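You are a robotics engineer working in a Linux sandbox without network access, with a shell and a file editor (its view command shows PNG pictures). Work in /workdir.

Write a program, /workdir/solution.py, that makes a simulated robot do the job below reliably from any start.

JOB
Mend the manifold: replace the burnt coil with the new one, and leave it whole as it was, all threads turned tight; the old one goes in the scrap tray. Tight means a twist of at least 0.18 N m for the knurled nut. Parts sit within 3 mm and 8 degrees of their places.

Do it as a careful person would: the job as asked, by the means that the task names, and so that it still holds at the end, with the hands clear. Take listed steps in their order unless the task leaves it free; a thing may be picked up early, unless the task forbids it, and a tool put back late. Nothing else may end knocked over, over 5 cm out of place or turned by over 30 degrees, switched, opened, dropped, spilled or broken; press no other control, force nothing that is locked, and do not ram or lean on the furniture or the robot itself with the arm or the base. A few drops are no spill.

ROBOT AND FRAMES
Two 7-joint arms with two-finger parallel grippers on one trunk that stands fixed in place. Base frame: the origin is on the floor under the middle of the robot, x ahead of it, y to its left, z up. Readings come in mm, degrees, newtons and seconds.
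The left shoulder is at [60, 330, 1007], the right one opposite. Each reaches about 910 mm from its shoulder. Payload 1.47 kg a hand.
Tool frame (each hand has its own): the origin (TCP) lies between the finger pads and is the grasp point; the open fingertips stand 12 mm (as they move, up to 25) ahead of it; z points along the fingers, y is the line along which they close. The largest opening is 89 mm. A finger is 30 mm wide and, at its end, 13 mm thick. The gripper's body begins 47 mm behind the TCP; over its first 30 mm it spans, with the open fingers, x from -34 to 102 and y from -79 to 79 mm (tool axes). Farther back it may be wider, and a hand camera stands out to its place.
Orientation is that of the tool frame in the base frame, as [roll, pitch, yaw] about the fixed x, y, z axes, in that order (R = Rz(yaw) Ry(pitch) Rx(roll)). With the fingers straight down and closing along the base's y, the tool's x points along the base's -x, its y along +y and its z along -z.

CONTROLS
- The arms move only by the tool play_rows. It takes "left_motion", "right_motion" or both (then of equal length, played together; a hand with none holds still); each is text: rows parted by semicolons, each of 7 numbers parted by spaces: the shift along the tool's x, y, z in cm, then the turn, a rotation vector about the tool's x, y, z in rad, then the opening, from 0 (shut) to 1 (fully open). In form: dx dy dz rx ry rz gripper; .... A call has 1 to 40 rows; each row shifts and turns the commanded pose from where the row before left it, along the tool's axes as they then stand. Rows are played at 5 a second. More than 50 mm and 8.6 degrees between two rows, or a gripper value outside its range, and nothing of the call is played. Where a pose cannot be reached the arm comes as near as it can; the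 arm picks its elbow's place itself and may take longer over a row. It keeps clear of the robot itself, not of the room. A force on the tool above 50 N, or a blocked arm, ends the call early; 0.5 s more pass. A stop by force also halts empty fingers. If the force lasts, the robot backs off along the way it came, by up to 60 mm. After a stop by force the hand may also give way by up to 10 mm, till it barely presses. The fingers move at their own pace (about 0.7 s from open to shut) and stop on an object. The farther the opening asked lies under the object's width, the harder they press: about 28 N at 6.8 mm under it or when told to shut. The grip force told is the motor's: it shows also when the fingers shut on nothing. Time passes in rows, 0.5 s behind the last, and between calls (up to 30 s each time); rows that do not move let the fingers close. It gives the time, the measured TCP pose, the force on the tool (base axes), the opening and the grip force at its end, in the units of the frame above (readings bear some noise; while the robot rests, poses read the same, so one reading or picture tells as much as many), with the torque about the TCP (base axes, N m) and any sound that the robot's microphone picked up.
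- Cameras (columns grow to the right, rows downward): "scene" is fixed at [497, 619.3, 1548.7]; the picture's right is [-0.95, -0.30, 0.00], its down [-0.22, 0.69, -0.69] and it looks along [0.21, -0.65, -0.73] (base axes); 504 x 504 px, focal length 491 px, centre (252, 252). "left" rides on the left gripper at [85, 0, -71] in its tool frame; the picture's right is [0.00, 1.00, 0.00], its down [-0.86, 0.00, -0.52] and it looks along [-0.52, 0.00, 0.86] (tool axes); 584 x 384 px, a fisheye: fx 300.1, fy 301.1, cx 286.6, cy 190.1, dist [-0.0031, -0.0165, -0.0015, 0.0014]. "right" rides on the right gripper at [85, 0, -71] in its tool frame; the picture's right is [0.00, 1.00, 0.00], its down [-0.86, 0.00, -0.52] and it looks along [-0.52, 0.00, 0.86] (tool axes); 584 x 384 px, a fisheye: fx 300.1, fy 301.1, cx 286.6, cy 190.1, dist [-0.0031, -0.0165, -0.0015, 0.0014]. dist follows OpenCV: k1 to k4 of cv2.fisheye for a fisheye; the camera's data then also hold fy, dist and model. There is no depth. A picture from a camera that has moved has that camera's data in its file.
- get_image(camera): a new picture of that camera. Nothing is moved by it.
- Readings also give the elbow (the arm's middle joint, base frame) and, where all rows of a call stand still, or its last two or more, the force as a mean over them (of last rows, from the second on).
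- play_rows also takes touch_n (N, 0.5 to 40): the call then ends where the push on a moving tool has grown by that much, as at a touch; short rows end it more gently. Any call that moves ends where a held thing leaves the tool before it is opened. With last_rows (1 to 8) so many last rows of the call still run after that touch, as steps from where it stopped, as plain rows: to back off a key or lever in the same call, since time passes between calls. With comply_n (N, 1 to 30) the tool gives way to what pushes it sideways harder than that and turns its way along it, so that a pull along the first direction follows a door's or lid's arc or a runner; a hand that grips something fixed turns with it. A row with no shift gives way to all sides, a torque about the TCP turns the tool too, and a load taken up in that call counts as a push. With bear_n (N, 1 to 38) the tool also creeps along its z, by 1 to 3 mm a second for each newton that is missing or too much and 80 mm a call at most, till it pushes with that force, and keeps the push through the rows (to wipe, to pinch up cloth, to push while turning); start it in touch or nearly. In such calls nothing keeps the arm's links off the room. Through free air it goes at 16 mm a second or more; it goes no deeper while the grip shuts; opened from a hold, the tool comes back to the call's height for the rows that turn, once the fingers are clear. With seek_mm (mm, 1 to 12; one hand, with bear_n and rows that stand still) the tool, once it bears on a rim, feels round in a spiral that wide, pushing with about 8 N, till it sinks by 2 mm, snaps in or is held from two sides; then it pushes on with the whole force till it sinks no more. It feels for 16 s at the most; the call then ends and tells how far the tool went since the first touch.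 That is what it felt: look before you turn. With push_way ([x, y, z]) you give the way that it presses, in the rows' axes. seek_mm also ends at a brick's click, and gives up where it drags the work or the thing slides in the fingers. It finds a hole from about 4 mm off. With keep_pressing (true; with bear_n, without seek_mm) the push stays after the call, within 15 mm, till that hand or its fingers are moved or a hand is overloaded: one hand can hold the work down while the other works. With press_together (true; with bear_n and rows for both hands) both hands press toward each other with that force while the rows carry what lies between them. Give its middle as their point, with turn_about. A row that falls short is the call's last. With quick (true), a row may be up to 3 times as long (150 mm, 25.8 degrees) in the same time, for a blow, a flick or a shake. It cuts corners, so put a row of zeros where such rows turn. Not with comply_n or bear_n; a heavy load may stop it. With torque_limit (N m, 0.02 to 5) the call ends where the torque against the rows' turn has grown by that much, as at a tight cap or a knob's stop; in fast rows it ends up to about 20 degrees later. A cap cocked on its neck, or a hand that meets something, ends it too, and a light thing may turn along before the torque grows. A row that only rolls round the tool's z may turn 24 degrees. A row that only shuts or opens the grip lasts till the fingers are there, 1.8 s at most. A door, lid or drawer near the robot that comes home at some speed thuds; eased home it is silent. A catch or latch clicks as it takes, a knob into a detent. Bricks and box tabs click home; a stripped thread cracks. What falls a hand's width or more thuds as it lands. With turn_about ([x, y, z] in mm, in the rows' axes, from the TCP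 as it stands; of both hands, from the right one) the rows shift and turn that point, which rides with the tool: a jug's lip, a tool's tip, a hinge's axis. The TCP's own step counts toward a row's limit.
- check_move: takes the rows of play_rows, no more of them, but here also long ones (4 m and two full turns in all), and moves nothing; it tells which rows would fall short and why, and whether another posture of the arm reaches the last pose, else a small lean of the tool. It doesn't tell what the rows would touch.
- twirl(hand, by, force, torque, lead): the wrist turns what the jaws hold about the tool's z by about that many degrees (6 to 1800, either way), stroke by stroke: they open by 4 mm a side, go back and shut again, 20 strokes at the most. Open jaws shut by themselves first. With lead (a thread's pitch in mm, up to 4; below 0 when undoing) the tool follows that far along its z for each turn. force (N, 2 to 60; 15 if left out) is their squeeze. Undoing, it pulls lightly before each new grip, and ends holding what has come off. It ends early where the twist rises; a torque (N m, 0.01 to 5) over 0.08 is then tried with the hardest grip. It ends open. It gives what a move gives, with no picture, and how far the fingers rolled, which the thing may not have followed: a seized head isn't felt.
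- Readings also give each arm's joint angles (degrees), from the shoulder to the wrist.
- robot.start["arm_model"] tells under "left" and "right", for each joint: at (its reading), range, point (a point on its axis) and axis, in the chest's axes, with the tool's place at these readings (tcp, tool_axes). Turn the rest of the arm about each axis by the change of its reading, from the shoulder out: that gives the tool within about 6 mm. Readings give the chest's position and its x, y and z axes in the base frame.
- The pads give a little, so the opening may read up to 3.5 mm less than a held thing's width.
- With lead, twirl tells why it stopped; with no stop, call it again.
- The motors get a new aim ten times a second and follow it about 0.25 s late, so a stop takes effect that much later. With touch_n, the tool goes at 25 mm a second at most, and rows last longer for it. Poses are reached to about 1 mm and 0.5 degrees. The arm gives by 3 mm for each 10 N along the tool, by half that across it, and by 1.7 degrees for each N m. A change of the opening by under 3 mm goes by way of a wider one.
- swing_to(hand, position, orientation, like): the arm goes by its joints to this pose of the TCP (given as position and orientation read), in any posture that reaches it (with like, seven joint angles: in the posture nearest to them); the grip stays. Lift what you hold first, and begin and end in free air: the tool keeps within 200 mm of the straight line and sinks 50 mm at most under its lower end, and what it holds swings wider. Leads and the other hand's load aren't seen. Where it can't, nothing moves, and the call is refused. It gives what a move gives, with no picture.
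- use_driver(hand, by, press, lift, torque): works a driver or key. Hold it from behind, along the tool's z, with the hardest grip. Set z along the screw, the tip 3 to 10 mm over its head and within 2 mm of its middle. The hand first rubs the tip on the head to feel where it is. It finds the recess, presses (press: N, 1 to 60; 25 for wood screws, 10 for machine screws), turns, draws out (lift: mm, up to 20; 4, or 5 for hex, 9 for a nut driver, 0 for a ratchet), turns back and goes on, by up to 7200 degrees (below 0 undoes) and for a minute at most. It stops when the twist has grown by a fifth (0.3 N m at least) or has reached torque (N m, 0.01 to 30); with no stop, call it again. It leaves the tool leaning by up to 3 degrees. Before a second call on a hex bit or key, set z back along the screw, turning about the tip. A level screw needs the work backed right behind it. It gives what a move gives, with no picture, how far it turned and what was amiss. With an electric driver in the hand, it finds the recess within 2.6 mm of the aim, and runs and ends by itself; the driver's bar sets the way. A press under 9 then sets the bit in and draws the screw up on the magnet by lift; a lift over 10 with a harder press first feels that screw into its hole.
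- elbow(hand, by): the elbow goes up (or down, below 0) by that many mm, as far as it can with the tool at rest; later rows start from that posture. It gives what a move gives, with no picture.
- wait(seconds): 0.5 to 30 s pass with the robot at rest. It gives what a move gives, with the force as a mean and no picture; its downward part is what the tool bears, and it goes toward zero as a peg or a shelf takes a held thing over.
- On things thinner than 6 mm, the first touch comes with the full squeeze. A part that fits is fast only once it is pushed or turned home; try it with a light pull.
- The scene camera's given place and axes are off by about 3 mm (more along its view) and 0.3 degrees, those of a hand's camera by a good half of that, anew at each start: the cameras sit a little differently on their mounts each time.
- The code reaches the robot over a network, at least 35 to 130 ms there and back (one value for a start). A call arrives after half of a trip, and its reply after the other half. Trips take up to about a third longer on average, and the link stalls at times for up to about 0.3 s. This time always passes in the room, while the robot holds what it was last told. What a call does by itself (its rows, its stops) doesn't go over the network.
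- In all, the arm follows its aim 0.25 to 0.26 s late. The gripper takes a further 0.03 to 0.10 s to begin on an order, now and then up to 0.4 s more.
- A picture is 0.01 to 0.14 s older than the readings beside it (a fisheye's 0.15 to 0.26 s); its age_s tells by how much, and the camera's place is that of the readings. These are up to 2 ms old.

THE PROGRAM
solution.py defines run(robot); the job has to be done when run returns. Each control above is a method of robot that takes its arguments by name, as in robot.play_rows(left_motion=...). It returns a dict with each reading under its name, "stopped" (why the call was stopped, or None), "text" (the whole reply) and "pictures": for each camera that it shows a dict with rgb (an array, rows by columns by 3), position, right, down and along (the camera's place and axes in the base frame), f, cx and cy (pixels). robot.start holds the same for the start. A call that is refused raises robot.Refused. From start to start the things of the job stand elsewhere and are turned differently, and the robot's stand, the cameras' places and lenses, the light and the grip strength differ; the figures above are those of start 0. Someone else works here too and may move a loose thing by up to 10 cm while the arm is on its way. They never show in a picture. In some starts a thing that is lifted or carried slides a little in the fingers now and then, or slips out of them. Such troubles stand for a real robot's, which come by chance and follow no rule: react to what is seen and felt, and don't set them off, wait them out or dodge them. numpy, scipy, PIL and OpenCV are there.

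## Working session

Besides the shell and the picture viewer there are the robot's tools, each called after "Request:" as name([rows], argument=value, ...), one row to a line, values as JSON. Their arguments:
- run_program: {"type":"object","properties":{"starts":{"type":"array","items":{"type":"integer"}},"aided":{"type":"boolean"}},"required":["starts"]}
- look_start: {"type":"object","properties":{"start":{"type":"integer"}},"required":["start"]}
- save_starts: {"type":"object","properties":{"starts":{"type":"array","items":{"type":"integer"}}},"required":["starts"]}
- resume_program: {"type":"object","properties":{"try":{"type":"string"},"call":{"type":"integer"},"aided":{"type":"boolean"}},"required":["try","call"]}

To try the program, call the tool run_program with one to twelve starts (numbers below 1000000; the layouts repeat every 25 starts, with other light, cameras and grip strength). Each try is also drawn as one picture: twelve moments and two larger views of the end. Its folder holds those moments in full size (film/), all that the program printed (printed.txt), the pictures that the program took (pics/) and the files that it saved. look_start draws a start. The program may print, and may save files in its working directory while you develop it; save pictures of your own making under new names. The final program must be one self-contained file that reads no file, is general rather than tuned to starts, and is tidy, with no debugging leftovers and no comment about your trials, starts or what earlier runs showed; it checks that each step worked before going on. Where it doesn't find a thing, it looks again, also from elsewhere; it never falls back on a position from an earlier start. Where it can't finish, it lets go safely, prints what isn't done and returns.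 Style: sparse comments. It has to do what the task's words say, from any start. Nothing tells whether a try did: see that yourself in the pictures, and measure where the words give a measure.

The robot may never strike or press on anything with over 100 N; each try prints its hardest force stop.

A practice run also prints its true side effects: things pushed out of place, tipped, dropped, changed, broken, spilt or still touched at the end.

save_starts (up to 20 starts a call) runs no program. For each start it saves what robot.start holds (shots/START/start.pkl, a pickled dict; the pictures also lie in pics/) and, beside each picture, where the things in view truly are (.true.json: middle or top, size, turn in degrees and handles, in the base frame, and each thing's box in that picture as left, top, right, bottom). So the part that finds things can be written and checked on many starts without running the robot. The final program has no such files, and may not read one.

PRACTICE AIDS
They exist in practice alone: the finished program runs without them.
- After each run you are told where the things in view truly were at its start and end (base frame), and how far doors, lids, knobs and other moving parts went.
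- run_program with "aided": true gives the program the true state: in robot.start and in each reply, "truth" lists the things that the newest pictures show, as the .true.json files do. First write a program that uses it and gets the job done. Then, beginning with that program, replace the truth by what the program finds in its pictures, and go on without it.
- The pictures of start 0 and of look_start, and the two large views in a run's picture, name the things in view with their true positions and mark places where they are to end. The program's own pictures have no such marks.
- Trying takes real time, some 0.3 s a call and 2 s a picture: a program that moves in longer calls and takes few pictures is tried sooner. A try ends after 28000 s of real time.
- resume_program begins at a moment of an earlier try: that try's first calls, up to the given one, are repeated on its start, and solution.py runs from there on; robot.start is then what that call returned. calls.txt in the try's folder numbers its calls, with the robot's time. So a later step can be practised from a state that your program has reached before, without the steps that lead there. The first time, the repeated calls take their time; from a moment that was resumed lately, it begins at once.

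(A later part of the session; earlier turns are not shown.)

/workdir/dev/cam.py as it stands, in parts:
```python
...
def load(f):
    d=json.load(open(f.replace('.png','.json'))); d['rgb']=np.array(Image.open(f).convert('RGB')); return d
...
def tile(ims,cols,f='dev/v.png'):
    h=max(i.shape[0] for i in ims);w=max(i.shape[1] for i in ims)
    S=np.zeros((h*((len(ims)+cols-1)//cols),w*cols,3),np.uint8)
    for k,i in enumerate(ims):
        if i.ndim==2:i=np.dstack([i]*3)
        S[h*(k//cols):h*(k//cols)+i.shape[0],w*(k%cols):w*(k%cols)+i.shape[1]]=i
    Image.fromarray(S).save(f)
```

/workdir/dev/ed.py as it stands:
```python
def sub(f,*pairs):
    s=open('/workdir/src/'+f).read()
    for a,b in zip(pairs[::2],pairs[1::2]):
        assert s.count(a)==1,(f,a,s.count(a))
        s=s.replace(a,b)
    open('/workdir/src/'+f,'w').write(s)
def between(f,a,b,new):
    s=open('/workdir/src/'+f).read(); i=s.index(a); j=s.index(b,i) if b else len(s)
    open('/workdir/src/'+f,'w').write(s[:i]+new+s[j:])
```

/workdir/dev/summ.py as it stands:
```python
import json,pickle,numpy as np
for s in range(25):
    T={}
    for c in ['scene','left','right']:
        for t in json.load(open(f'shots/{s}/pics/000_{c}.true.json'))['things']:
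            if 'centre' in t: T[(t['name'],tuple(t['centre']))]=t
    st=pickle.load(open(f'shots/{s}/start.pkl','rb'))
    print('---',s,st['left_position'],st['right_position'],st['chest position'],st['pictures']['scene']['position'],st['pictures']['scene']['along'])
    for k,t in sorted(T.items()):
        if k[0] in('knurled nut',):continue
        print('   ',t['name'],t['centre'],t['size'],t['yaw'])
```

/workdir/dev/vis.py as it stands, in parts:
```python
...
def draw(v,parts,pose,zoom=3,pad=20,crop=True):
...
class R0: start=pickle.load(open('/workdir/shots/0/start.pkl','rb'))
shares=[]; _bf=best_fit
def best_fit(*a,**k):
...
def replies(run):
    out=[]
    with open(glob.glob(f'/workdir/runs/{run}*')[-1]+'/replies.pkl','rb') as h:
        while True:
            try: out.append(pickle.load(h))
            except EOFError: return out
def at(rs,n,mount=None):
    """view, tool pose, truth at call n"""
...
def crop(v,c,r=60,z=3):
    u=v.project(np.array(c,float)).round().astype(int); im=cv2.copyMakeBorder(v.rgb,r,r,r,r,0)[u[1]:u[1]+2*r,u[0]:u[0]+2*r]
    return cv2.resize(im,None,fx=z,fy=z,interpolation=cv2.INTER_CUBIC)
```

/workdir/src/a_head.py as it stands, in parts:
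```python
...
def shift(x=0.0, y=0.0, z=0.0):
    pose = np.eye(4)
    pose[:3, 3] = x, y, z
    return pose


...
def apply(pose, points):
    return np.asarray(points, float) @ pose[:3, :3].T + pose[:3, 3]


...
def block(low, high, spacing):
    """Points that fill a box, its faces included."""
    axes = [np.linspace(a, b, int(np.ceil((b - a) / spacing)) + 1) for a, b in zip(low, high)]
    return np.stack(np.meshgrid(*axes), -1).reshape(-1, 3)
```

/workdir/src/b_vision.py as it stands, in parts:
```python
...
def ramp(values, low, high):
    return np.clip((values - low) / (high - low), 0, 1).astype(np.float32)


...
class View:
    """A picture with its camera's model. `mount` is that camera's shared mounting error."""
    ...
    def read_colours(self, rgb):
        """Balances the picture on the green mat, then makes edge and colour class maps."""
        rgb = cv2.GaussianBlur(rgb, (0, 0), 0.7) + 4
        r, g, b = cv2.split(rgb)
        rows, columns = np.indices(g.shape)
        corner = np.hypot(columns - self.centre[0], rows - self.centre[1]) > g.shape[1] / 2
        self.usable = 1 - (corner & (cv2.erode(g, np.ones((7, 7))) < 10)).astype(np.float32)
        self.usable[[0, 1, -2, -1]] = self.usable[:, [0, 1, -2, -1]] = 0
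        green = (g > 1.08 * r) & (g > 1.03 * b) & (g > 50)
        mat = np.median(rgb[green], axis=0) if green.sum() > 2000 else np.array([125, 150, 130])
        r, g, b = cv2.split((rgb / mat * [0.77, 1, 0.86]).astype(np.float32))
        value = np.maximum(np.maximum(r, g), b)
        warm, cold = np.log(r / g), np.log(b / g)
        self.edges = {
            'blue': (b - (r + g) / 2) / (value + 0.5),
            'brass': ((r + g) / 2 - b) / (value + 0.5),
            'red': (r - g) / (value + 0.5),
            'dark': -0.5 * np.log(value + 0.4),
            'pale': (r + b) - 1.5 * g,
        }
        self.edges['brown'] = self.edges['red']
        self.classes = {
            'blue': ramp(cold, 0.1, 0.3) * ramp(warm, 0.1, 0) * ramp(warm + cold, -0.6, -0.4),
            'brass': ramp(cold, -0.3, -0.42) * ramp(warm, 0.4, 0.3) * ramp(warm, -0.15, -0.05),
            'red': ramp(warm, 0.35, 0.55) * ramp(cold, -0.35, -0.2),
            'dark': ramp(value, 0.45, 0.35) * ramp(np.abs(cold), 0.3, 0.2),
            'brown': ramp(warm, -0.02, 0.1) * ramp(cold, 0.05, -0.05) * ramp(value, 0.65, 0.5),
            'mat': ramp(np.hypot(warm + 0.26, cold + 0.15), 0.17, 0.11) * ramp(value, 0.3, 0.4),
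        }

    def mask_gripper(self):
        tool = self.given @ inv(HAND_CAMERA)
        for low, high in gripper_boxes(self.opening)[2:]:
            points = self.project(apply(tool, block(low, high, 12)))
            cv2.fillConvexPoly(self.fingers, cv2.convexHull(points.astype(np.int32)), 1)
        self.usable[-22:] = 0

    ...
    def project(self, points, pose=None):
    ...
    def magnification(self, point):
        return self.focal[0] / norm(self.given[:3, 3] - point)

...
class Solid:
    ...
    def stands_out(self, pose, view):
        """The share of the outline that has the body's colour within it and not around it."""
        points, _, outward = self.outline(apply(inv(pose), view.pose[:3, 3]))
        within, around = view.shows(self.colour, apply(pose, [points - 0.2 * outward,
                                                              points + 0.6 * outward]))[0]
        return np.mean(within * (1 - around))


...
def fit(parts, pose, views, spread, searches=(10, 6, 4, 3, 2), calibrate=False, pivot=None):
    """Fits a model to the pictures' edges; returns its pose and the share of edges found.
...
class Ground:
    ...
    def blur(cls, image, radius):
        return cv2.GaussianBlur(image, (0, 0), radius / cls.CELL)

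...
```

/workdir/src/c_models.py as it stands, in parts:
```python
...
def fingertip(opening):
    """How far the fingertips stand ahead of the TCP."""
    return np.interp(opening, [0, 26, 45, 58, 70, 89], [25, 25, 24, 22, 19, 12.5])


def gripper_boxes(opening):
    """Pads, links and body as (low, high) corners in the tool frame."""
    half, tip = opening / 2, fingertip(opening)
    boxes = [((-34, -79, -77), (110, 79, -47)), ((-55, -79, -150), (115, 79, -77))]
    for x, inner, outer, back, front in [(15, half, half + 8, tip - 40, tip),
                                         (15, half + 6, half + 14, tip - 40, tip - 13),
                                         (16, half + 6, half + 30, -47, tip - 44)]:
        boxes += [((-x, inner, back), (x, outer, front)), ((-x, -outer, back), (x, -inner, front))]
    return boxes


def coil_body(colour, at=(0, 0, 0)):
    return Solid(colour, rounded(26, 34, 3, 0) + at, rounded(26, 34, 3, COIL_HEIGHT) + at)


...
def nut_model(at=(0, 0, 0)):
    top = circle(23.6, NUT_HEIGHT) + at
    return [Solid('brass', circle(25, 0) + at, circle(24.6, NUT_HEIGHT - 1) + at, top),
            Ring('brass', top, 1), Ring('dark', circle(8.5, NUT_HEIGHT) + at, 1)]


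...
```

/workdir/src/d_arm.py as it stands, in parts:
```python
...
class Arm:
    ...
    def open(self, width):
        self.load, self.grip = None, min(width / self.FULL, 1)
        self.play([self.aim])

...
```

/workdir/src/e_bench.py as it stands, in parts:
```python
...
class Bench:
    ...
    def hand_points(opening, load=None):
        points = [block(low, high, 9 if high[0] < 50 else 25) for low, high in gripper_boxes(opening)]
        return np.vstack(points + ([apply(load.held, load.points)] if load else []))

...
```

View /workdir/dev/v.png

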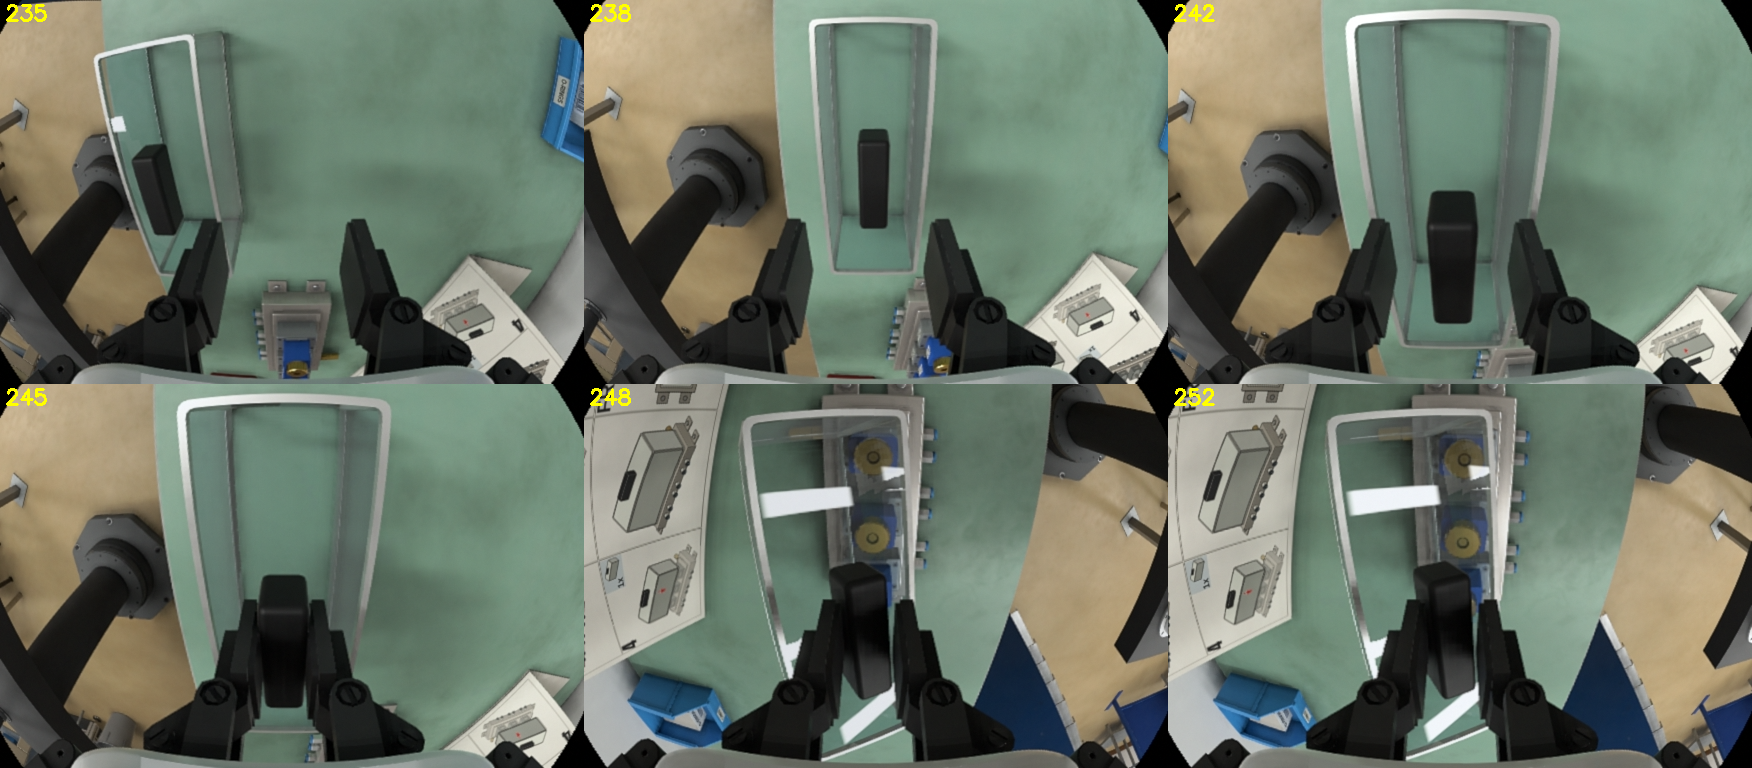

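```bash
cd /workdir && cat > dev/tmp.py <<'E'
from vis import *
ims=[]
for run,n,mount in [('016_start4',176,None),('016_start4',180,None),('016_start17',176,None),('016_start17',180,None)]:
    rs=replies(run)
    import re
    l=[x for x in open(glob.glob(f'runs/{run}*')[-1]+'/log.txt') if '= inspect' in x][0]
    mount=[float(x) for x in l.split('mount')[1].strip(' []\n').split()]
    v,tool,ts=at(rs,n,mount)
    t=[t for t in ts if t['name']=='knurled nut' and t['centre'][2]<760][0]
    pose=shift(*t['centre'][:2],739.6)
    pose,s=fit(nut_model(),pose,[v],[3,3,0,0,0,0]); print(run,n,s,nut_model()[0].stands_out(pose,v))
    a=draw(v,nut_model(),pose,4,20); ims.append(cv2.resize(a,(400,400)))
    c=np.array(t['centre']);ims.append(cv2.resize(crop(v,c,45),(400,400)))
    rgb=v.rgb; v.rgb=np.dstack([np.uint8(np.clip(v.edges['brass']*400+80,0,255))]*3);ims.append(cv2.resize(crop(v,c,45),(400,400)))
    v.rgb=np.dstack([np.uint8(v.classes['brass']*255)]*3);ims.append(cv2.resize(crop(v,c,45),(400,400)))
tile(ims,4)
E
dev/py dev/tmp.py; dev/py dev/summ.py | cut -c1-150
```

```text
--- 0 [348.0, 179.6, 1128.5] [484.9, -97.6, 1063.6] [-0.0, 0.0, 1006.9] [ 497.   619.3 1548.7] [ 0.2068 -0.6543 -0.7274]
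    burnt coil [725.0, 150.0, 812.0] [26.0, 34.0, 32.0] -90.0
    clear hood [725.0, 150.0, 819.0] [191.0, 71.0, 111.0] -90.0
    coil [725.0, 92.0, 812.0] [26.0, 34.0, 32.0] -90.0
    coil [725.0, 208.0, 812.0] [26.0, 34.0, 32.0] -90.0
    new coil [578.0, 136.0, 756.0] [26.0, 34.0, 32.0] -35.0
    scrap tray [603.0, -95.0, 757.0] [130.0, 100.0, 35.0] -91.0
--- 1 [397.1, 237.4, 1077.5] [443.5, -132.0, 1035.1] [-0.1, 0.0, 1007.1] [ 480.7 -377.6 1585.1] [ 0.1893  0.5219 -0.8317]
    burnt coil [675.0, 150.0, 812.0] [26.0, 34.0, 32.0] -90.0
    clear hood [675.0, 150.0, 819.0] [191.0, 71.0, 111.0] -90.0
    coil [675.0, 92.0, 812.0] [26.0, 34.0, 32.0] -90.0
    coil [675.0, 208.0, 812.0] [26.0, 34.0, 32.0] -90.0
    new coil [724.0, 350.0, 756.0] [26.0, 34.0, 32.0] 73.0
    scrap tray [638.0, -126.0, 757.0] [130.0, 100.0, 35.0] -60.0
--- 2 [409.9, 290.5, 1088.2] [441.2, -140.1, 1046.7] [0.0, -0.0, 1006.9] [ 336.3  694.  1474.5] [ 0.4834 -0.5935 -0.6435]
    burnt coil [725.0, 150.0, 812.0] [26.0, 34.0, 32.0] -90.0
    clear hood [725.0, 150.0, 819.0] [191.0, 71.0, 111.0] -90.0
    coil [725.0, 92.0, 812.0] [26.0, 34.0, 32.0] -90.0
    coil [725.0, 208.0, 812.0] [26.0, 34.0, 32.0] -90.0
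    new coil [733.0, 338.0, 756.0] [26.0, 34.0, 32.0] 124.0
    scrap tray [719.0, -103.0, 757.0] [130.0, 100.0, 35.0] -66.0
--- 3 [440.3, 435.0, 1049.9] [547.7, -53.3, 1046.0] [0.1, -0.0, 1007.1] [ 484.1  109.4 1705.4] [ 0.2086  0.0789 -0.9748]
    burnt coil [675.0, 250.0, 812.0] [26.0, 34.0, 32.0] -90.0
    clear hood [675.0, 250.0, 819.0] [191.0, 71.0, 111.0] -90.0
    coil [675.0, 192.0, 812.0] [26.0, 34.0, 32.0] -90.0
    coil [675.0, 308.0, 812.0] [26.0, 34.0, 32.0] -90.0
    new coil [748.0, 466.0, 756.0] [26.0, 34.0, 32.0] 102.0
    scrap tray [711.0, 17.0, 757.0] [130.0, 100.0, 35.0] -60.0
--- 4 [453.6, 232.3, 1027.5] [422.4, -188.8, 1038.9] [-0.0, -0.2, 1007.1] [ 465.   564.2 1538.8] [ 0.3758 -0.6077 -0.6996]
    burnt coil [675.0, 50.0, 812.0] [26.0, 34.0, 32.0] -90.0
    clear hood [675.0, 50.0, 819.0] [191.0, 71.0, 111.0] -90.0
    coil [675.0, -8.0, 812.0] [26.0, 34.0, 32.0] -90.0
    coil [675.0, 108.0, 812.0] [26.0, 34.0, 32.0] -90.0
    new coil [577.0, -2.0, 756.0] [26.0, 34.0, 32.0] 166.0
    scrap tray [721.0, -255.0, 757.0] [130.0, 100.0, 35.0] -73.0
--- 5 [420.2, 193.4, 1028.0] [416.4, -202.0, 1038.3] [0.0, 0.1, 1007.0] [ 487.3  515.3 1561.6] [ 0.2403 -0.6226 -0.7447]
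    burnt coil [675.0, 50.0, 812.0] [26.0, 34.0, 32.0] -90.0
    clear hood [675.0, 50.0, 819.0] [191.0, 71.0, 111.0] -90.0
    coil [675.0, -8.0, 812.0] [26.0, 34.0, 32.0] -90.0
    coil [675.0, 108.0, 812.0] [26.0, 34.0, 32.0] -90.0
    new coil [542.0, 93.0, 756.0] [26.0, 34.0, 32.0] 98.0
    scrap tray [685.0, -224.0, 757.0] [130.0, 100.0, 35.0] -120.0
--- 6 [420.0, 194.2, 1065.4] [436.1, -154.6, 1031.4] [-0.0, 0.0, 1006.8] [ 437.3 -562.8 1455.1] [ 0.326   0.6504 -0.6861]
    burnt coil [675.0, 50.0, 812.0] [26.0, 34.0, 32.0] -90.0
    clear hood [675.0, 50.0, 819.0] [191.0, 71.0, 111.0] -90.0
    coil [675.0, -8.0, 812.0] [26.0, 34.0, 32.0] -90.0
    coil [675.0, 108.0, 812.0] [26.0, 34.0, 32.0] -90.0
    new coil [643.0, 332.0, 756.0] [26.0, 34.0, 32.0] -46.0
    scrap tray [736.0, -207.0, 757.0] [130.0, 100.0, 35.0] -80.0
--- 7 [354.9, 165.9, 1114.8] [368.8, -131.5, 1104.2] [-0.0, -0.1, 1007.0] [  45.1  860.3 1688.2] [ 0.4868 -0.6024 -0.6326]
    burnt coil [675.0, 100.0, 812.0] [26.0, 34.0, 32.0] -90.0
    clear hood [675.0, 100.0, 819.0] [191.0, 71.0, 111.0] -90.0
    coil [675.0, 42.0, 812.0] [26.0, 34.0, 32.0] -90.0
    coil [675.0, 158.0, 812.0] [26.0, 34.0, 32.0] -90.0
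    new coil [699.0, 398.0, 756.0] [26.0, 34.0, 32.0] -61.0
--- 8 [386.6, 254.1, 1084.1] [438.6, -147.6, 1036.4] [0.1, -0.1, 1006.9] [ 376.4  510.8 1548.4] [ 0.4211 -0.4899 -0.7634]
    burnt coil [675.0, 150.0, 812.0] [26.0, 34.0, 32.0] -90.0
    clear hood [675.0, 150.0, 819.0] [191.0, 71.0, 111.0] -90.0
    coil [675.0, 92.0, 812.0] [26.0, 34.0, 32.0] -90.0
    coil [675.0, 208.0, 812.0] [26.0, 34.0, 32.0] -90.0
    new coil [537.0, 152.0, 756.0] [26.0, 34.0, 32.0] 39.0
    scrap tray [692.0, -151.0, 757.0] [130.0, 100.0, 35.0] -53.0
--- 9 [441.3, 270.3, 1027.6] [370.4, -127.0, 1082.7] [-0.2, 0.1, 1007.0] [ 243.8 -590.4 1437.6] [ 0.3779  0.6798 -0.6285]
    burnt coil [675.0, 100.0, 812.0] [26.0, 34.0, 32.0] -90.0
    clear hood [675.0, 100.0, 819.0] [191.0, 71.0, 111.0] -90.0
    coil [675.0, 42.0, 812.0] [26.0, 34.0, 32.0] -90.0
    coil [675.0, 158.0, 812.0] [26.0, 34.0, 32.0] -90.0
    new coil [537.0, 117.0, 756.0] [26.0, 34.0, 32.0] -23.0
    scrap tray [585.0, -195.0, 757.0] [130.0, 100.0, 35.0] -67.0
--- 10 [414.6, 205.8, 1029.8] [440.8, -140.6, 1055.4] [0.1, 0.0, 1007.1] [ 482.9  515.5 1611.3] [ 0.3149 -0.4606 -0.8299]
    burnt coil [675.0, 100.0, 812.0] [26.0, 34.0, 32.0] -90.0
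    clear hood [675.0, 100.0, 819.0] [191.0, 71.0, 111.0] -90.0
    coil [675.0, 42.0, 812.0] [26.0, 34.0, 32.0] -90.0
    coil [675.0, 158.0, 812.0] [26.0, 34.0, 32.0] -90.0
    new coil [627.0, 296.0, 756.0] [26.0, 34.0, 32.0] -108.0
    scrap tray [667.0, -191.0, 757.0] [130.0, 100.0, 35.0] -72.0
--- 11 [426.5, 179.6, 1030.1] [413.5, -208.1, 1073.7] [0.1, -0.0, 1007.0] [-231.4 -476.2 1530.5] [ 0.7223  0.4404 -0.5332]
    burnt coil [675.0, 50.0, 812.0] [26.0, 34.0, 32.0] -90.0
    clear hood [675.0, 50.0, 819.0] [191.0, 71.0, 111.0] -90.0
    coil [675.0, -8.0, 812.0] [26.0, 34.0, 32.0] -90.0
    coil [675.0, 108.0, 812.0] [26.0, 34.0, 32.0] -90.0
    new coil [568.0, 240.0, 756.0] [26.0, 34.0, 32.0] 71.0
    scrap tray [593.0, -175.0, 757.0] [130.0, 100.0, 35.0] -122.0
--- 12 [376.4, 336.3, 1116.7] [386.5, -64.9, 1120.2] [-0.1, 0.0, 1006.9] [ 431.2 -265.4 1617.9] [ 0.195   0.5458 -0.8149]
    burnt coil [675.0, 250.0, 812.0] [26.0, 34.0, 32.0] -90.0
    clear hood [675.0, 250.0, 819.0] [191.0, 71.0, 111.0] -90.0
    coil [675.0, 192.0, 812.0] [26.0, 34.0, 32.0] -90.0
    coil [675.0, 308.0, 812.0] [26.0, 34.0, 32.0] -90.0
    new coil [571.0, 393.0, 756.0] [26.0, 34.0, 32.0] -126.0
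--- 13 [325.9, 217.3, 1129.3] [380.1, -93.7, 1096.9] [0.1, 0.1, 1007.1] [ 297.3  676.2 1412.6] [ 0.4158 -0.6827 -0.6008]
    burnt coil [675.0, 150.0, 812.0] [26.0, 34.0, 32.0] -90.0
    clear hood [675.0, 150.0, 819.0] [191.0, 71.0, 111.0] -90.0
    coil [675.0, 92.0, 812.0] [26.0, 34.0, 32.0] -90.0
    coil [675.0, 208.0, 812.0] [26.0, 34.0, 32.0] -90.0
    new coil [746.0, 341.0, 756.0] [26.0, 34.0, 32.0] 162.0
--- 14 [339.7, 314.6, 1117.0] [387.6, -54.6, 1107.4] [-0.0, 0.1, 1007.0] [ 365.8  674.8 1503.6] [ 0.3291 -0.6112 -0.7198]
    burnt coil [675.0, 250.0, 812.0] [26.0, 34.0, 32.0] -90.0
    clear hood [675.0, 250.0, 819.0] [191.0, 71.0, 111.0] -90.0
    coil [675.0, 192.0, 812.0] [26.0, 34.0, 32.0] -90.0
    coil [675.0, 308.0, 812.0] [26.0, 34.0, 32.0] -90.0
    new coil [579.0, 341.0, 756.0] [26.0, 34.0, 32.0] 17.0
--- 15 [353.7, 298.1, 1118.5] [379.0, -98.7, 1068.6] [0.0, -0.0, 1007.0] [ 216.1  679.2 1377.8] [ 0.462  -0.6746 -0.5758]
    burnt coil [725.0, 200.0, 812.0] [26.0, 34.0, 32.0] -90.0
    clear hood [725.0, 200.0, 819.0] [191.0, 71.0, 111.0] -90.0
    coil [725.0, 142.0, 812.0] [26.0, 34.0, 32.0] -90.0
    coil [725.0, 258.0, 812.0] [26.0, 34.0, 32.0] -90.0
    new coil [622.0, 355.0, 756.0] [26.0, 34.0, 32.0] -142.0
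    scrap tray [631.0, -31.0, 757.0] [130.0, 100.0, 35.0] -64.0
--- 16 [395.4, 354.0, 1092.6] [390.5, -27.8, 1059.6] [-0.1, 0.0, 1006.9] [  31.4  755.2 1726.3] [ 0.5607 -0.4442 -0.6988]
    burnt coil [725.0, 250.0, 812.0] [26.0, 34.0, 32.0] -90.0
    clear hood [725.0, 250.0, 819.0] [191.0, 71.0, 111.0] -90.0
    coil [725.0, 192.0, 812.0] [26.0, 34.0, 32.0] -90.0
    coil [725.0, 308.0, 812.0] [26.0, 34.0, 32.0] -90.0
    new coil [835.0, 241.0, 756.0] [26.0, 34.0, 32.0] -69.0
    scrap tray [604.0, 310.0, 757.0] [130.0, 100.0, 35.0] -78.0
--- 17 [352.5, 170.5, 1104.4] [436.4, -154.3, 1061.7] [0.0, -0.1, 1007.1] [ 383.4  557.  1618.8] [ 0.3382 -0.4833 -0.8075]
    burnt coil [675.0, 150.0, 812.0] [26.0, 34.0, 32.0] -90.0
    clear hood [675.0, 150.0, 819.0] [191.0, 71.0, 111.0] -90.0
    coil [675.0, 92.0, 812.0] [26.0, 34.0, 32.0] -90.0
    coil [675.0, 208.0, 812.0] [26.0, 34.0, 32.0] -90.0
    new coil [520.0, 314.0, 756.0] [26.0, 34.0, 32.0] 3.0
--- 18 [418.1, 199.0, 1040.9] [442.0, -136.3, 1055.2] [-0.1, -0.0, 1007.0] [ 413.2  721.9 1403.3] [ 0.3231 -0.7221 -0.6118]
    burnt coil [675.0, 150.0, 812.0] [26.0, 34.0, 32.0] -90.0
    clear hood [675.0, 150.0, 819.0] [191.0, 71.0, 111.0] -90.0
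    coil [675.0, 92.0, 812.0] [26.0, 34.0, 32.0] -90.0
    coil [675.0, 208.0, 812.0] [26.0, 34.0, 32.0] -90.0
    new coil [545.0, 257.0, 756.0] [26.0, 34.0, 32.0] 77.0
    scrap tray [646.0, -123.0, 757.0] [130.0, 100.0, 35.0] -107.0
--- 19 [437.3, 151.8, 1063.4] [422.3, -189.4, 1056.4] [0.1, -0.1, 1007.1] [ 463.2 -534.8 1508.2] [ 0.2509  0.6174 -0.7456]
    burnt coil [675.0, 50.0, 812.0] [26.0, 34.0, 32.0] -90.0
    clear hood [675.0, 50.0, 819.0] [191.0, 71.0, 111.0] -90.0
    coil [675.0, -8.0, 812.0] [26.0, 34.0, 32.0] -90.0
    coil [675.0, 108.0, 812.0] [26.0, 34.0, 32.0] -90.0
    new coil [600.0, 348.0, 756.0] [26.0, 34.0, 32.0] -128.0
    scrap tray [662.0, -195.0, 757.0] [130.0, 100.0, 35.0] -84.0
--- 20 [431.6, 167.0, 1069.3] [418.7, -197.0, 1073.2] [0.1, -0.1, 1007.0] [ 404.6  509.  1467.5] [ 0.3711 -0.5744 -0.7296]
    burnt coil [675.0, 50.0, 812.0] [26.0, 34.0, 32.0] -90.0
    clear hood [675.0, 50.0, 819.0] [191.0, 71.0, 111.0] -90.0
    coil [675.0, -8.0, 812.0] [26.0, 34.0, 32.0] -90.0
    coil [675.0, 108.0, 812.0] [26.0, 34.0, 32.0] -90.0
    new coil [543.0, 210.0, 756.0] [26.0, 34.0, 32.0] -125.0
    scrap tray [719.0, -196.0, 757.0] [130.0, 100.0, 35.0] -81.0
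--- 21 [383.2, 259.7, 1125.4] [378.6, -100.1, 1060.2] [0.0, -0.1, 1007.0] [ 317.3  837.3 1859.7] [ 0.3273 -0.5378 -0.777 ]
    burnt coil [675.0, 150.0, 812.0] [26.0, 34.0, 32.0] -90.0
    clear hood [675.0, 150.0, 819.0] [191.0, 71.0, 111.0] -90.0
    coil [675.0, 92.0, 812.0] [26.0, 34.0, 32.0] -90.0
    coil [675.0, 208.0, 812.0] [26.0, 34.0, 32.0] -90.0
    new coil [715.0, 340.0, 756.0] [26.0, 34.0, 32.0] -80.0
    scrap tray [599.0, -58.0, 757.0] [130.0, 100.0, 35.0] -128.0
--- 22 [377.8, 314.7, 1116.9] [383.3, -79.3, 1106.1] [0.1, -0.0, 1006.8] [ 459.7  823.2 1482.8] [ 0.3    -0.6449 -0.703 ]
    burnt coil [725.0, 200.0, 812.0] [26.0, 34.0, 32.0] -90.0
    clear hood [725.0, 200.0, 819.0] [191.0, 71.0, 111.0] -90.0
    coil [725.0, 142.0, 812.0] [26.0, 34.0, 32.0] -90.0
    coil [725.0, 258.0, 812.0] [26.0, 34.0, 32.0] -90.0
    new coil [574.0, 475.0, 756.0] [26.0, 34.0, 32.0] -161.0
    scrap tray [637.0, -69.0, 757.0] [130.0, 100.0, 35.0] -102.0
--- 23 [425.7, 181.1, 1037.3] [376.2, -108.9, 1072.1] [0.2, 0.1, 1007.1] [ 208.5 -668.1 1798.8] [ 0.4031  0.5419 -0.7374]
    burnt coil [675.0, 100.0, 812.0] [26.0, 34.0, 32.0] -90.0
    clear hood [675.0, 100.0, 819.0] [191.0, 71.0, 111.0] -90.0
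    coil [675.0, 42.0, 812.0] [26.0, 34.0, 32.0] -90.0
    coil [675.0, 158.0, 812.0] [26.0, 34.0, 32.0] -90.0
    new coil [722.0, 354.0, 756.0] [26.0, 34.0, 32.0] 54.0
--- 24 [418.3, 198.1, 1029.5] [428.8, -174.2, 1043.7] [-0.2, -0.1, 1007.1] [ 370.5  594.5 1335.8] [ 0.4631 -0.7263 -0.5079]
    burnt coil [675.0, 50.0, 812.0] [26.0, 34.0, 32.0] -90.0
    clear hood [675.0, 50.0, 819.0] [191.0, 71.0, 111.0] -90.0
    coil [675.0, -8.0, 812.0] [26.0, 34.0, 32.0] -90.0
    coil [675.0, 108.0, 812.0] [26.0, 34.0, 32.0] -90.0
    new coil [547.0, -4.0, 756.0] [26.0, 34.0, 32.0] -78.0
    scrap tray [664.0, -166.0, 757.0] [130.0, 100.0, 35.0] -89.0Traceback (most recent call last):
  File "/workdir/dev/tmp.py", line 11, in <module>
    pose,s=fit(nut_model(),pose,[v],[3,3,0,0,0,0]); print(run,n,s,nut_model()[0].stands_out(pose,v))
                                                                  ~~~~~~~~~~~~~~~~~~~~~~~~~^^^^^^^^
  File "/workdir/dev/vis.py", line 30, in _so2
    r=_so(*a); shares[-1]='%.2f*%.2f'%(shares[-1],r) if shares and not isinstance(shares[-1],str) else r; return r
               ~~~~~~^^^^
IndexError: list assignment index out of range
```

```bash
cd /workdir && sed -i 's/^shares=\[\]; _bf/shares=[0]; _bf/' dev/vis.py && dev/py dev/tmp.py
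```

```text
016_start4 176 0.7864354 0.98509353
016_start4 180 0.475708 0.4483199
016_start17 176 0.5133285 0.48149687
016_start17 180 0.87072766 1.0
```

View /workdir/dev/v.png

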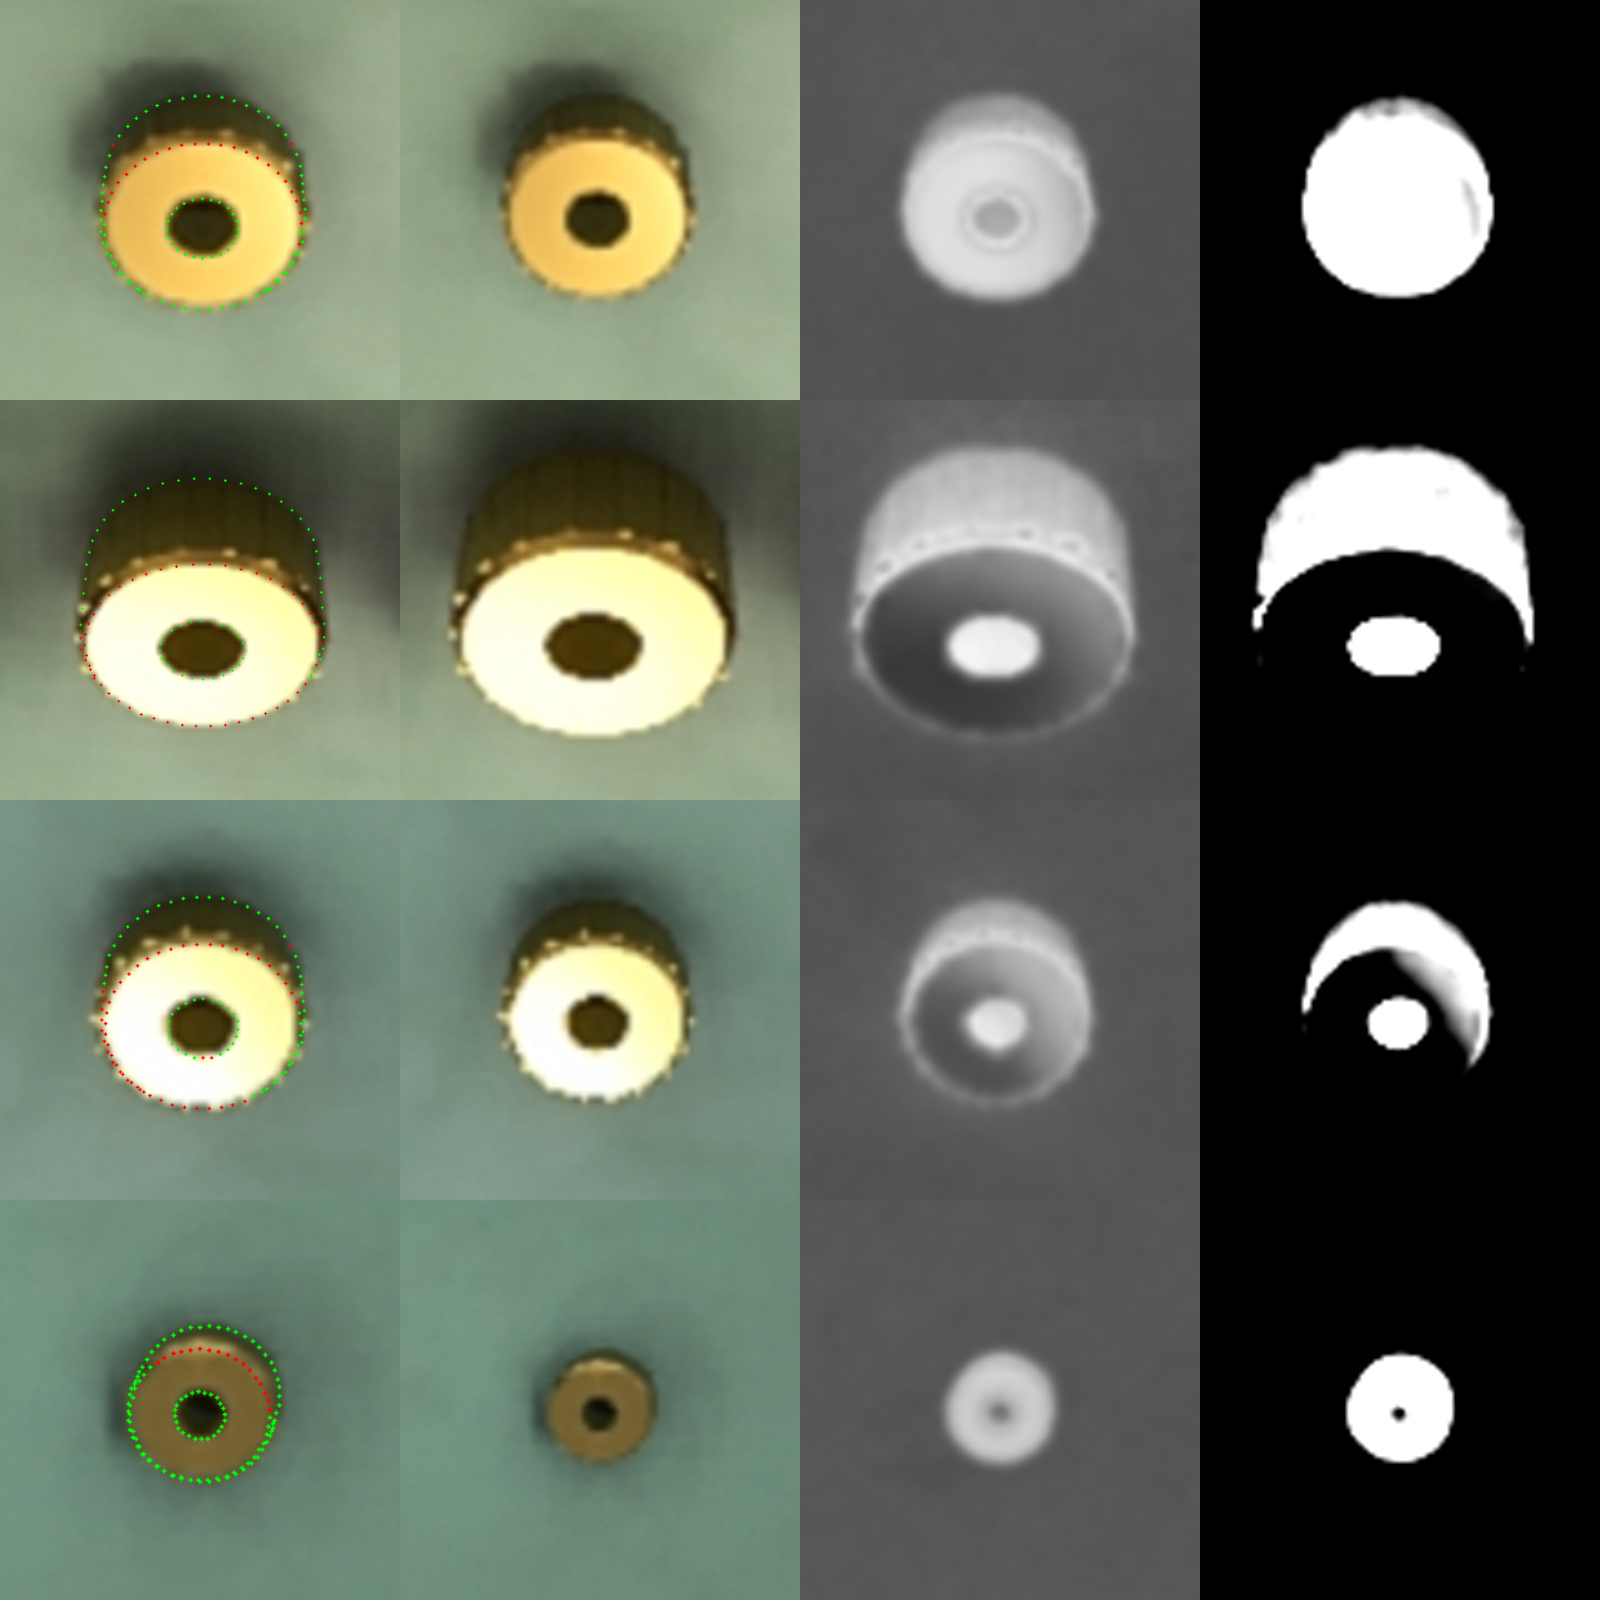

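```bash
cd /workdir && cat > dev/tmp2.py <<'E'
from ed import *
sub('b_vision.py',
"""        green = (g > 1.08 * r)""","""        glare = ramp(np.minimum(r, g), 235, 255)
        green = (g > 1.08 * r)""",
"""            'mat': ramp(np.hypot(warm + 0.26, cold + 0.15), 0.17, 0.11) * ramp(value, 0.3, 0.4),
        }
""","""            'mat': ramp(np.hypot(warm + 0.26, cold + 0.15), 0.17, 0.11) * ramp(value, 0.3, 0.4),
        }
        # Polished brass glares white.
        glare *= cv2.dilate(cv2.blur(self.classes['brass'], (3, 3)), np.ones((45, 45))) > 0.6
        self.classes['brass'] = np.maximum(self.classes['brass'], glare)
        self.edges['brass'] += glare * (0.3 - self.edges['brass'])
""")
E
dev/py dev/tmp2.py && dev/py dev/tmp.py; dev/py - <<'E'
from vis import *
ims=[]
import os
for f in ['runs/016_start6/film/03*','runs/016_start6/film/06*','runs/016_start4/film/05*','runs/016_start17/film/08*']:
    im=np.array(Image.open(glob.glob(f)[0]).convert('RGB')); print(im.shape); ims.append(im)
tile(ims,2)
E
```

```text
016_start4 176 0.7864354 0.98509353
016_start4 180 0.6199986 0.9715969
016_start17 176 0.6462727 0.9622281
016_start17 180 0.87072766 1.0
(400, 640, 3)
(400, 640, 3)
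(400, 640, 3)
(400, 640, 3)
```

View /workdir/dev/v.png

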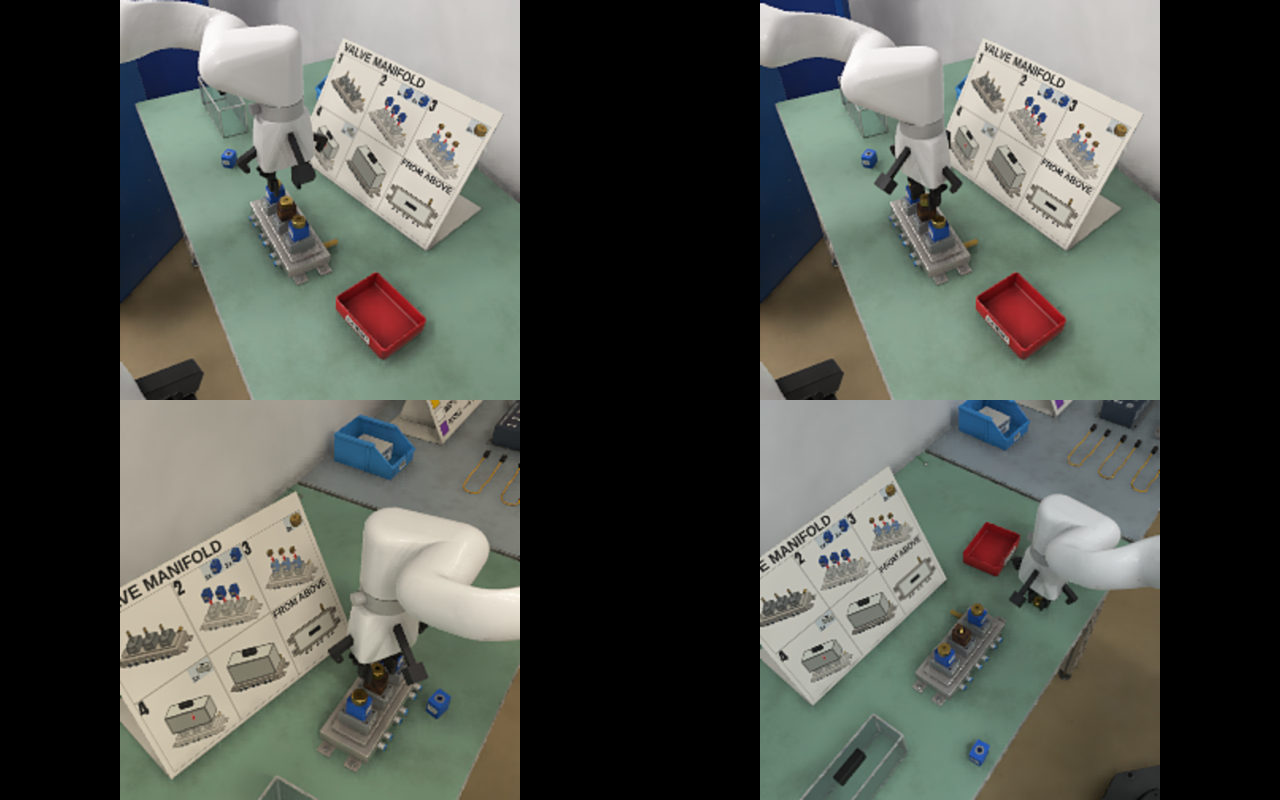

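```bash
cd /workdir && cat > dev/tmp.py <<'E'
from vis import *
ims=[]
for s,side in [(0,'left'),(0,'right'),(7,'left'),(11,'right'),(9,'right'),(16,'left'),(13,'left'),(23,'right')]:
    st=pickle.load(open(f'shots/{s}/start.pkl','rb'))
    v=View(st['pictures']['scene'],np.zeros(6)); rgb=np.array(st['pictures']['scene']['rgb'])
    tool=shift(*st[side+'_position']); tool[:3,:3]=Rotation.from_euler('xyz',st[side+'_orientation'],degrees=True).as_matrix()
    z=4; im=cv2.resize(rgb,None,fx=z,fy=z,interpolation=cv2.INTER_CUBIC)
    for (lo,hi),col in zip(gripper_boxes(88)[:2],[(255,255,0),(255,0,255)]):
        c=np.array([[x,y,zz] for x in (lo[0],hi[0]) for y in (lo[1],hi[1]) for zz in (lo[2],hi[2])],float)
        uv=((v.project(apply(tool,c))+.5)*z-.5).astype(int)
        for i in range(8):
            for b in (1,2,4):
                if not i&b: cv2.line(im,tuple(uv[i]),tuple(uv[i|b]),col,1)
    u=(v.project(apply(tool,[20,0,-70]))*z).astype(int); r=int(130*v.magnification(tool[:3,3])*z)
    im=cv2.copyMakeBorder(im,1000,1000,1000,1000,0)[u[1]+1000-r:u[1]+1000+r,u[0]+1000-r:u[0]+1000+r]
    if im.size: ims.append(cv2.resize(im,(450,450)))
tile(ims,4)
E
dev/py dev/tmp.py
```

```text
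(no output)
```

View /workdir/dev/v.png

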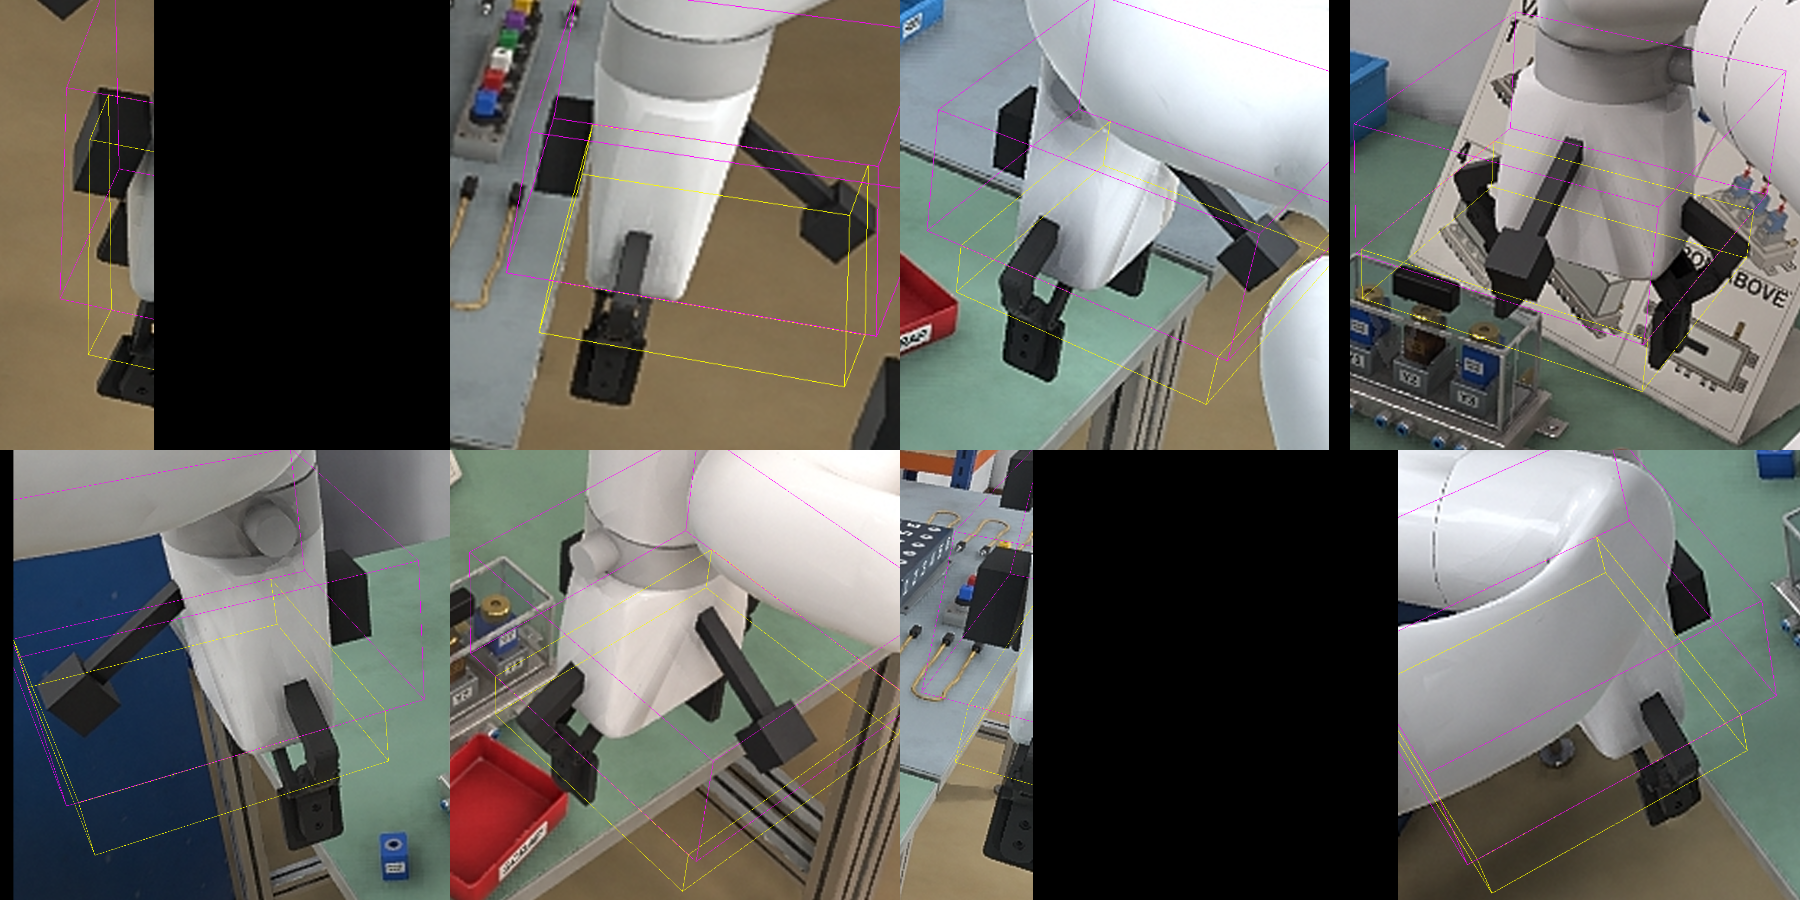

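```bash
cd /workdir && cat > dev/tmp2.py <<'E'
from ed import *
between('c_models.py','def gripper_boxes','def coil_body','''HAND_BOXES = [((-34, -50, -77), (34, 50, -47)), ((-42, -56, -150), (42, 56, -77)),
              ((-12, -79, -90), (12, 79, -47)), ((34, -18, -120), (108, 18, -56)),
              ((-60, -30, -135), (-42, 30, -80))]


def finger_boxes(opening):
    """Pads and links as (low, high) corners in the tool frame."""
    half, tip = opening / 2, fingertip(opening)
    boxes = []
    for x, inner, outer, back, front in [(15, half, half + 8, tip - 40, tip),
                                         (15, half + 6, half + 14, tip - 40, tip - 13),
                                         (16, half + 6, half + 30, -47, tip - 44)]:
        boxes += [((-x, inner, back), (x, outer, front)), ((-x, -outer, back), (x, -inner, front))]
    return boxes


''')
sub('b_vision.py','gripper_boxes(self.opening)[2:]','finger_boxes(self.opening)')
sub('e_bench.py',"points = [block(low, high, 9 if high[0] < 50 else 25) for low, high in gripper_boxes(opening)]",
"points = [block(*box, 9) for box in finger_boxes(opening)] + [block(*box, 19) for box in HAND_BOXES]")
E
dev/py dev/tmp2.py; sed -i 's/zip(gripper_boxes(88)\[:2\],\[(255,255,0),(255,0,255)\])/zip(HAND_BOXES,[(255,255,0),(255,0,255),(0,255,255),(255,0,0),(0,255,0)])/; s/\[(0,.left.),(0,.right.),(7,.left.),(11,.right.),(9,.right.),(16,.left.),(13,.left.),(23,.right.)\]/[(0,"right"),(7,"left"),(11,"right"),(9,"right"),(16,"left"),(21,"left")]/; s/(450,450)/(520,520)/; s/tile(ims,4)/tile(ims,3)/' dev/tmp.py; dev/py dev/tmp.py
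```

```text
(no output)
```

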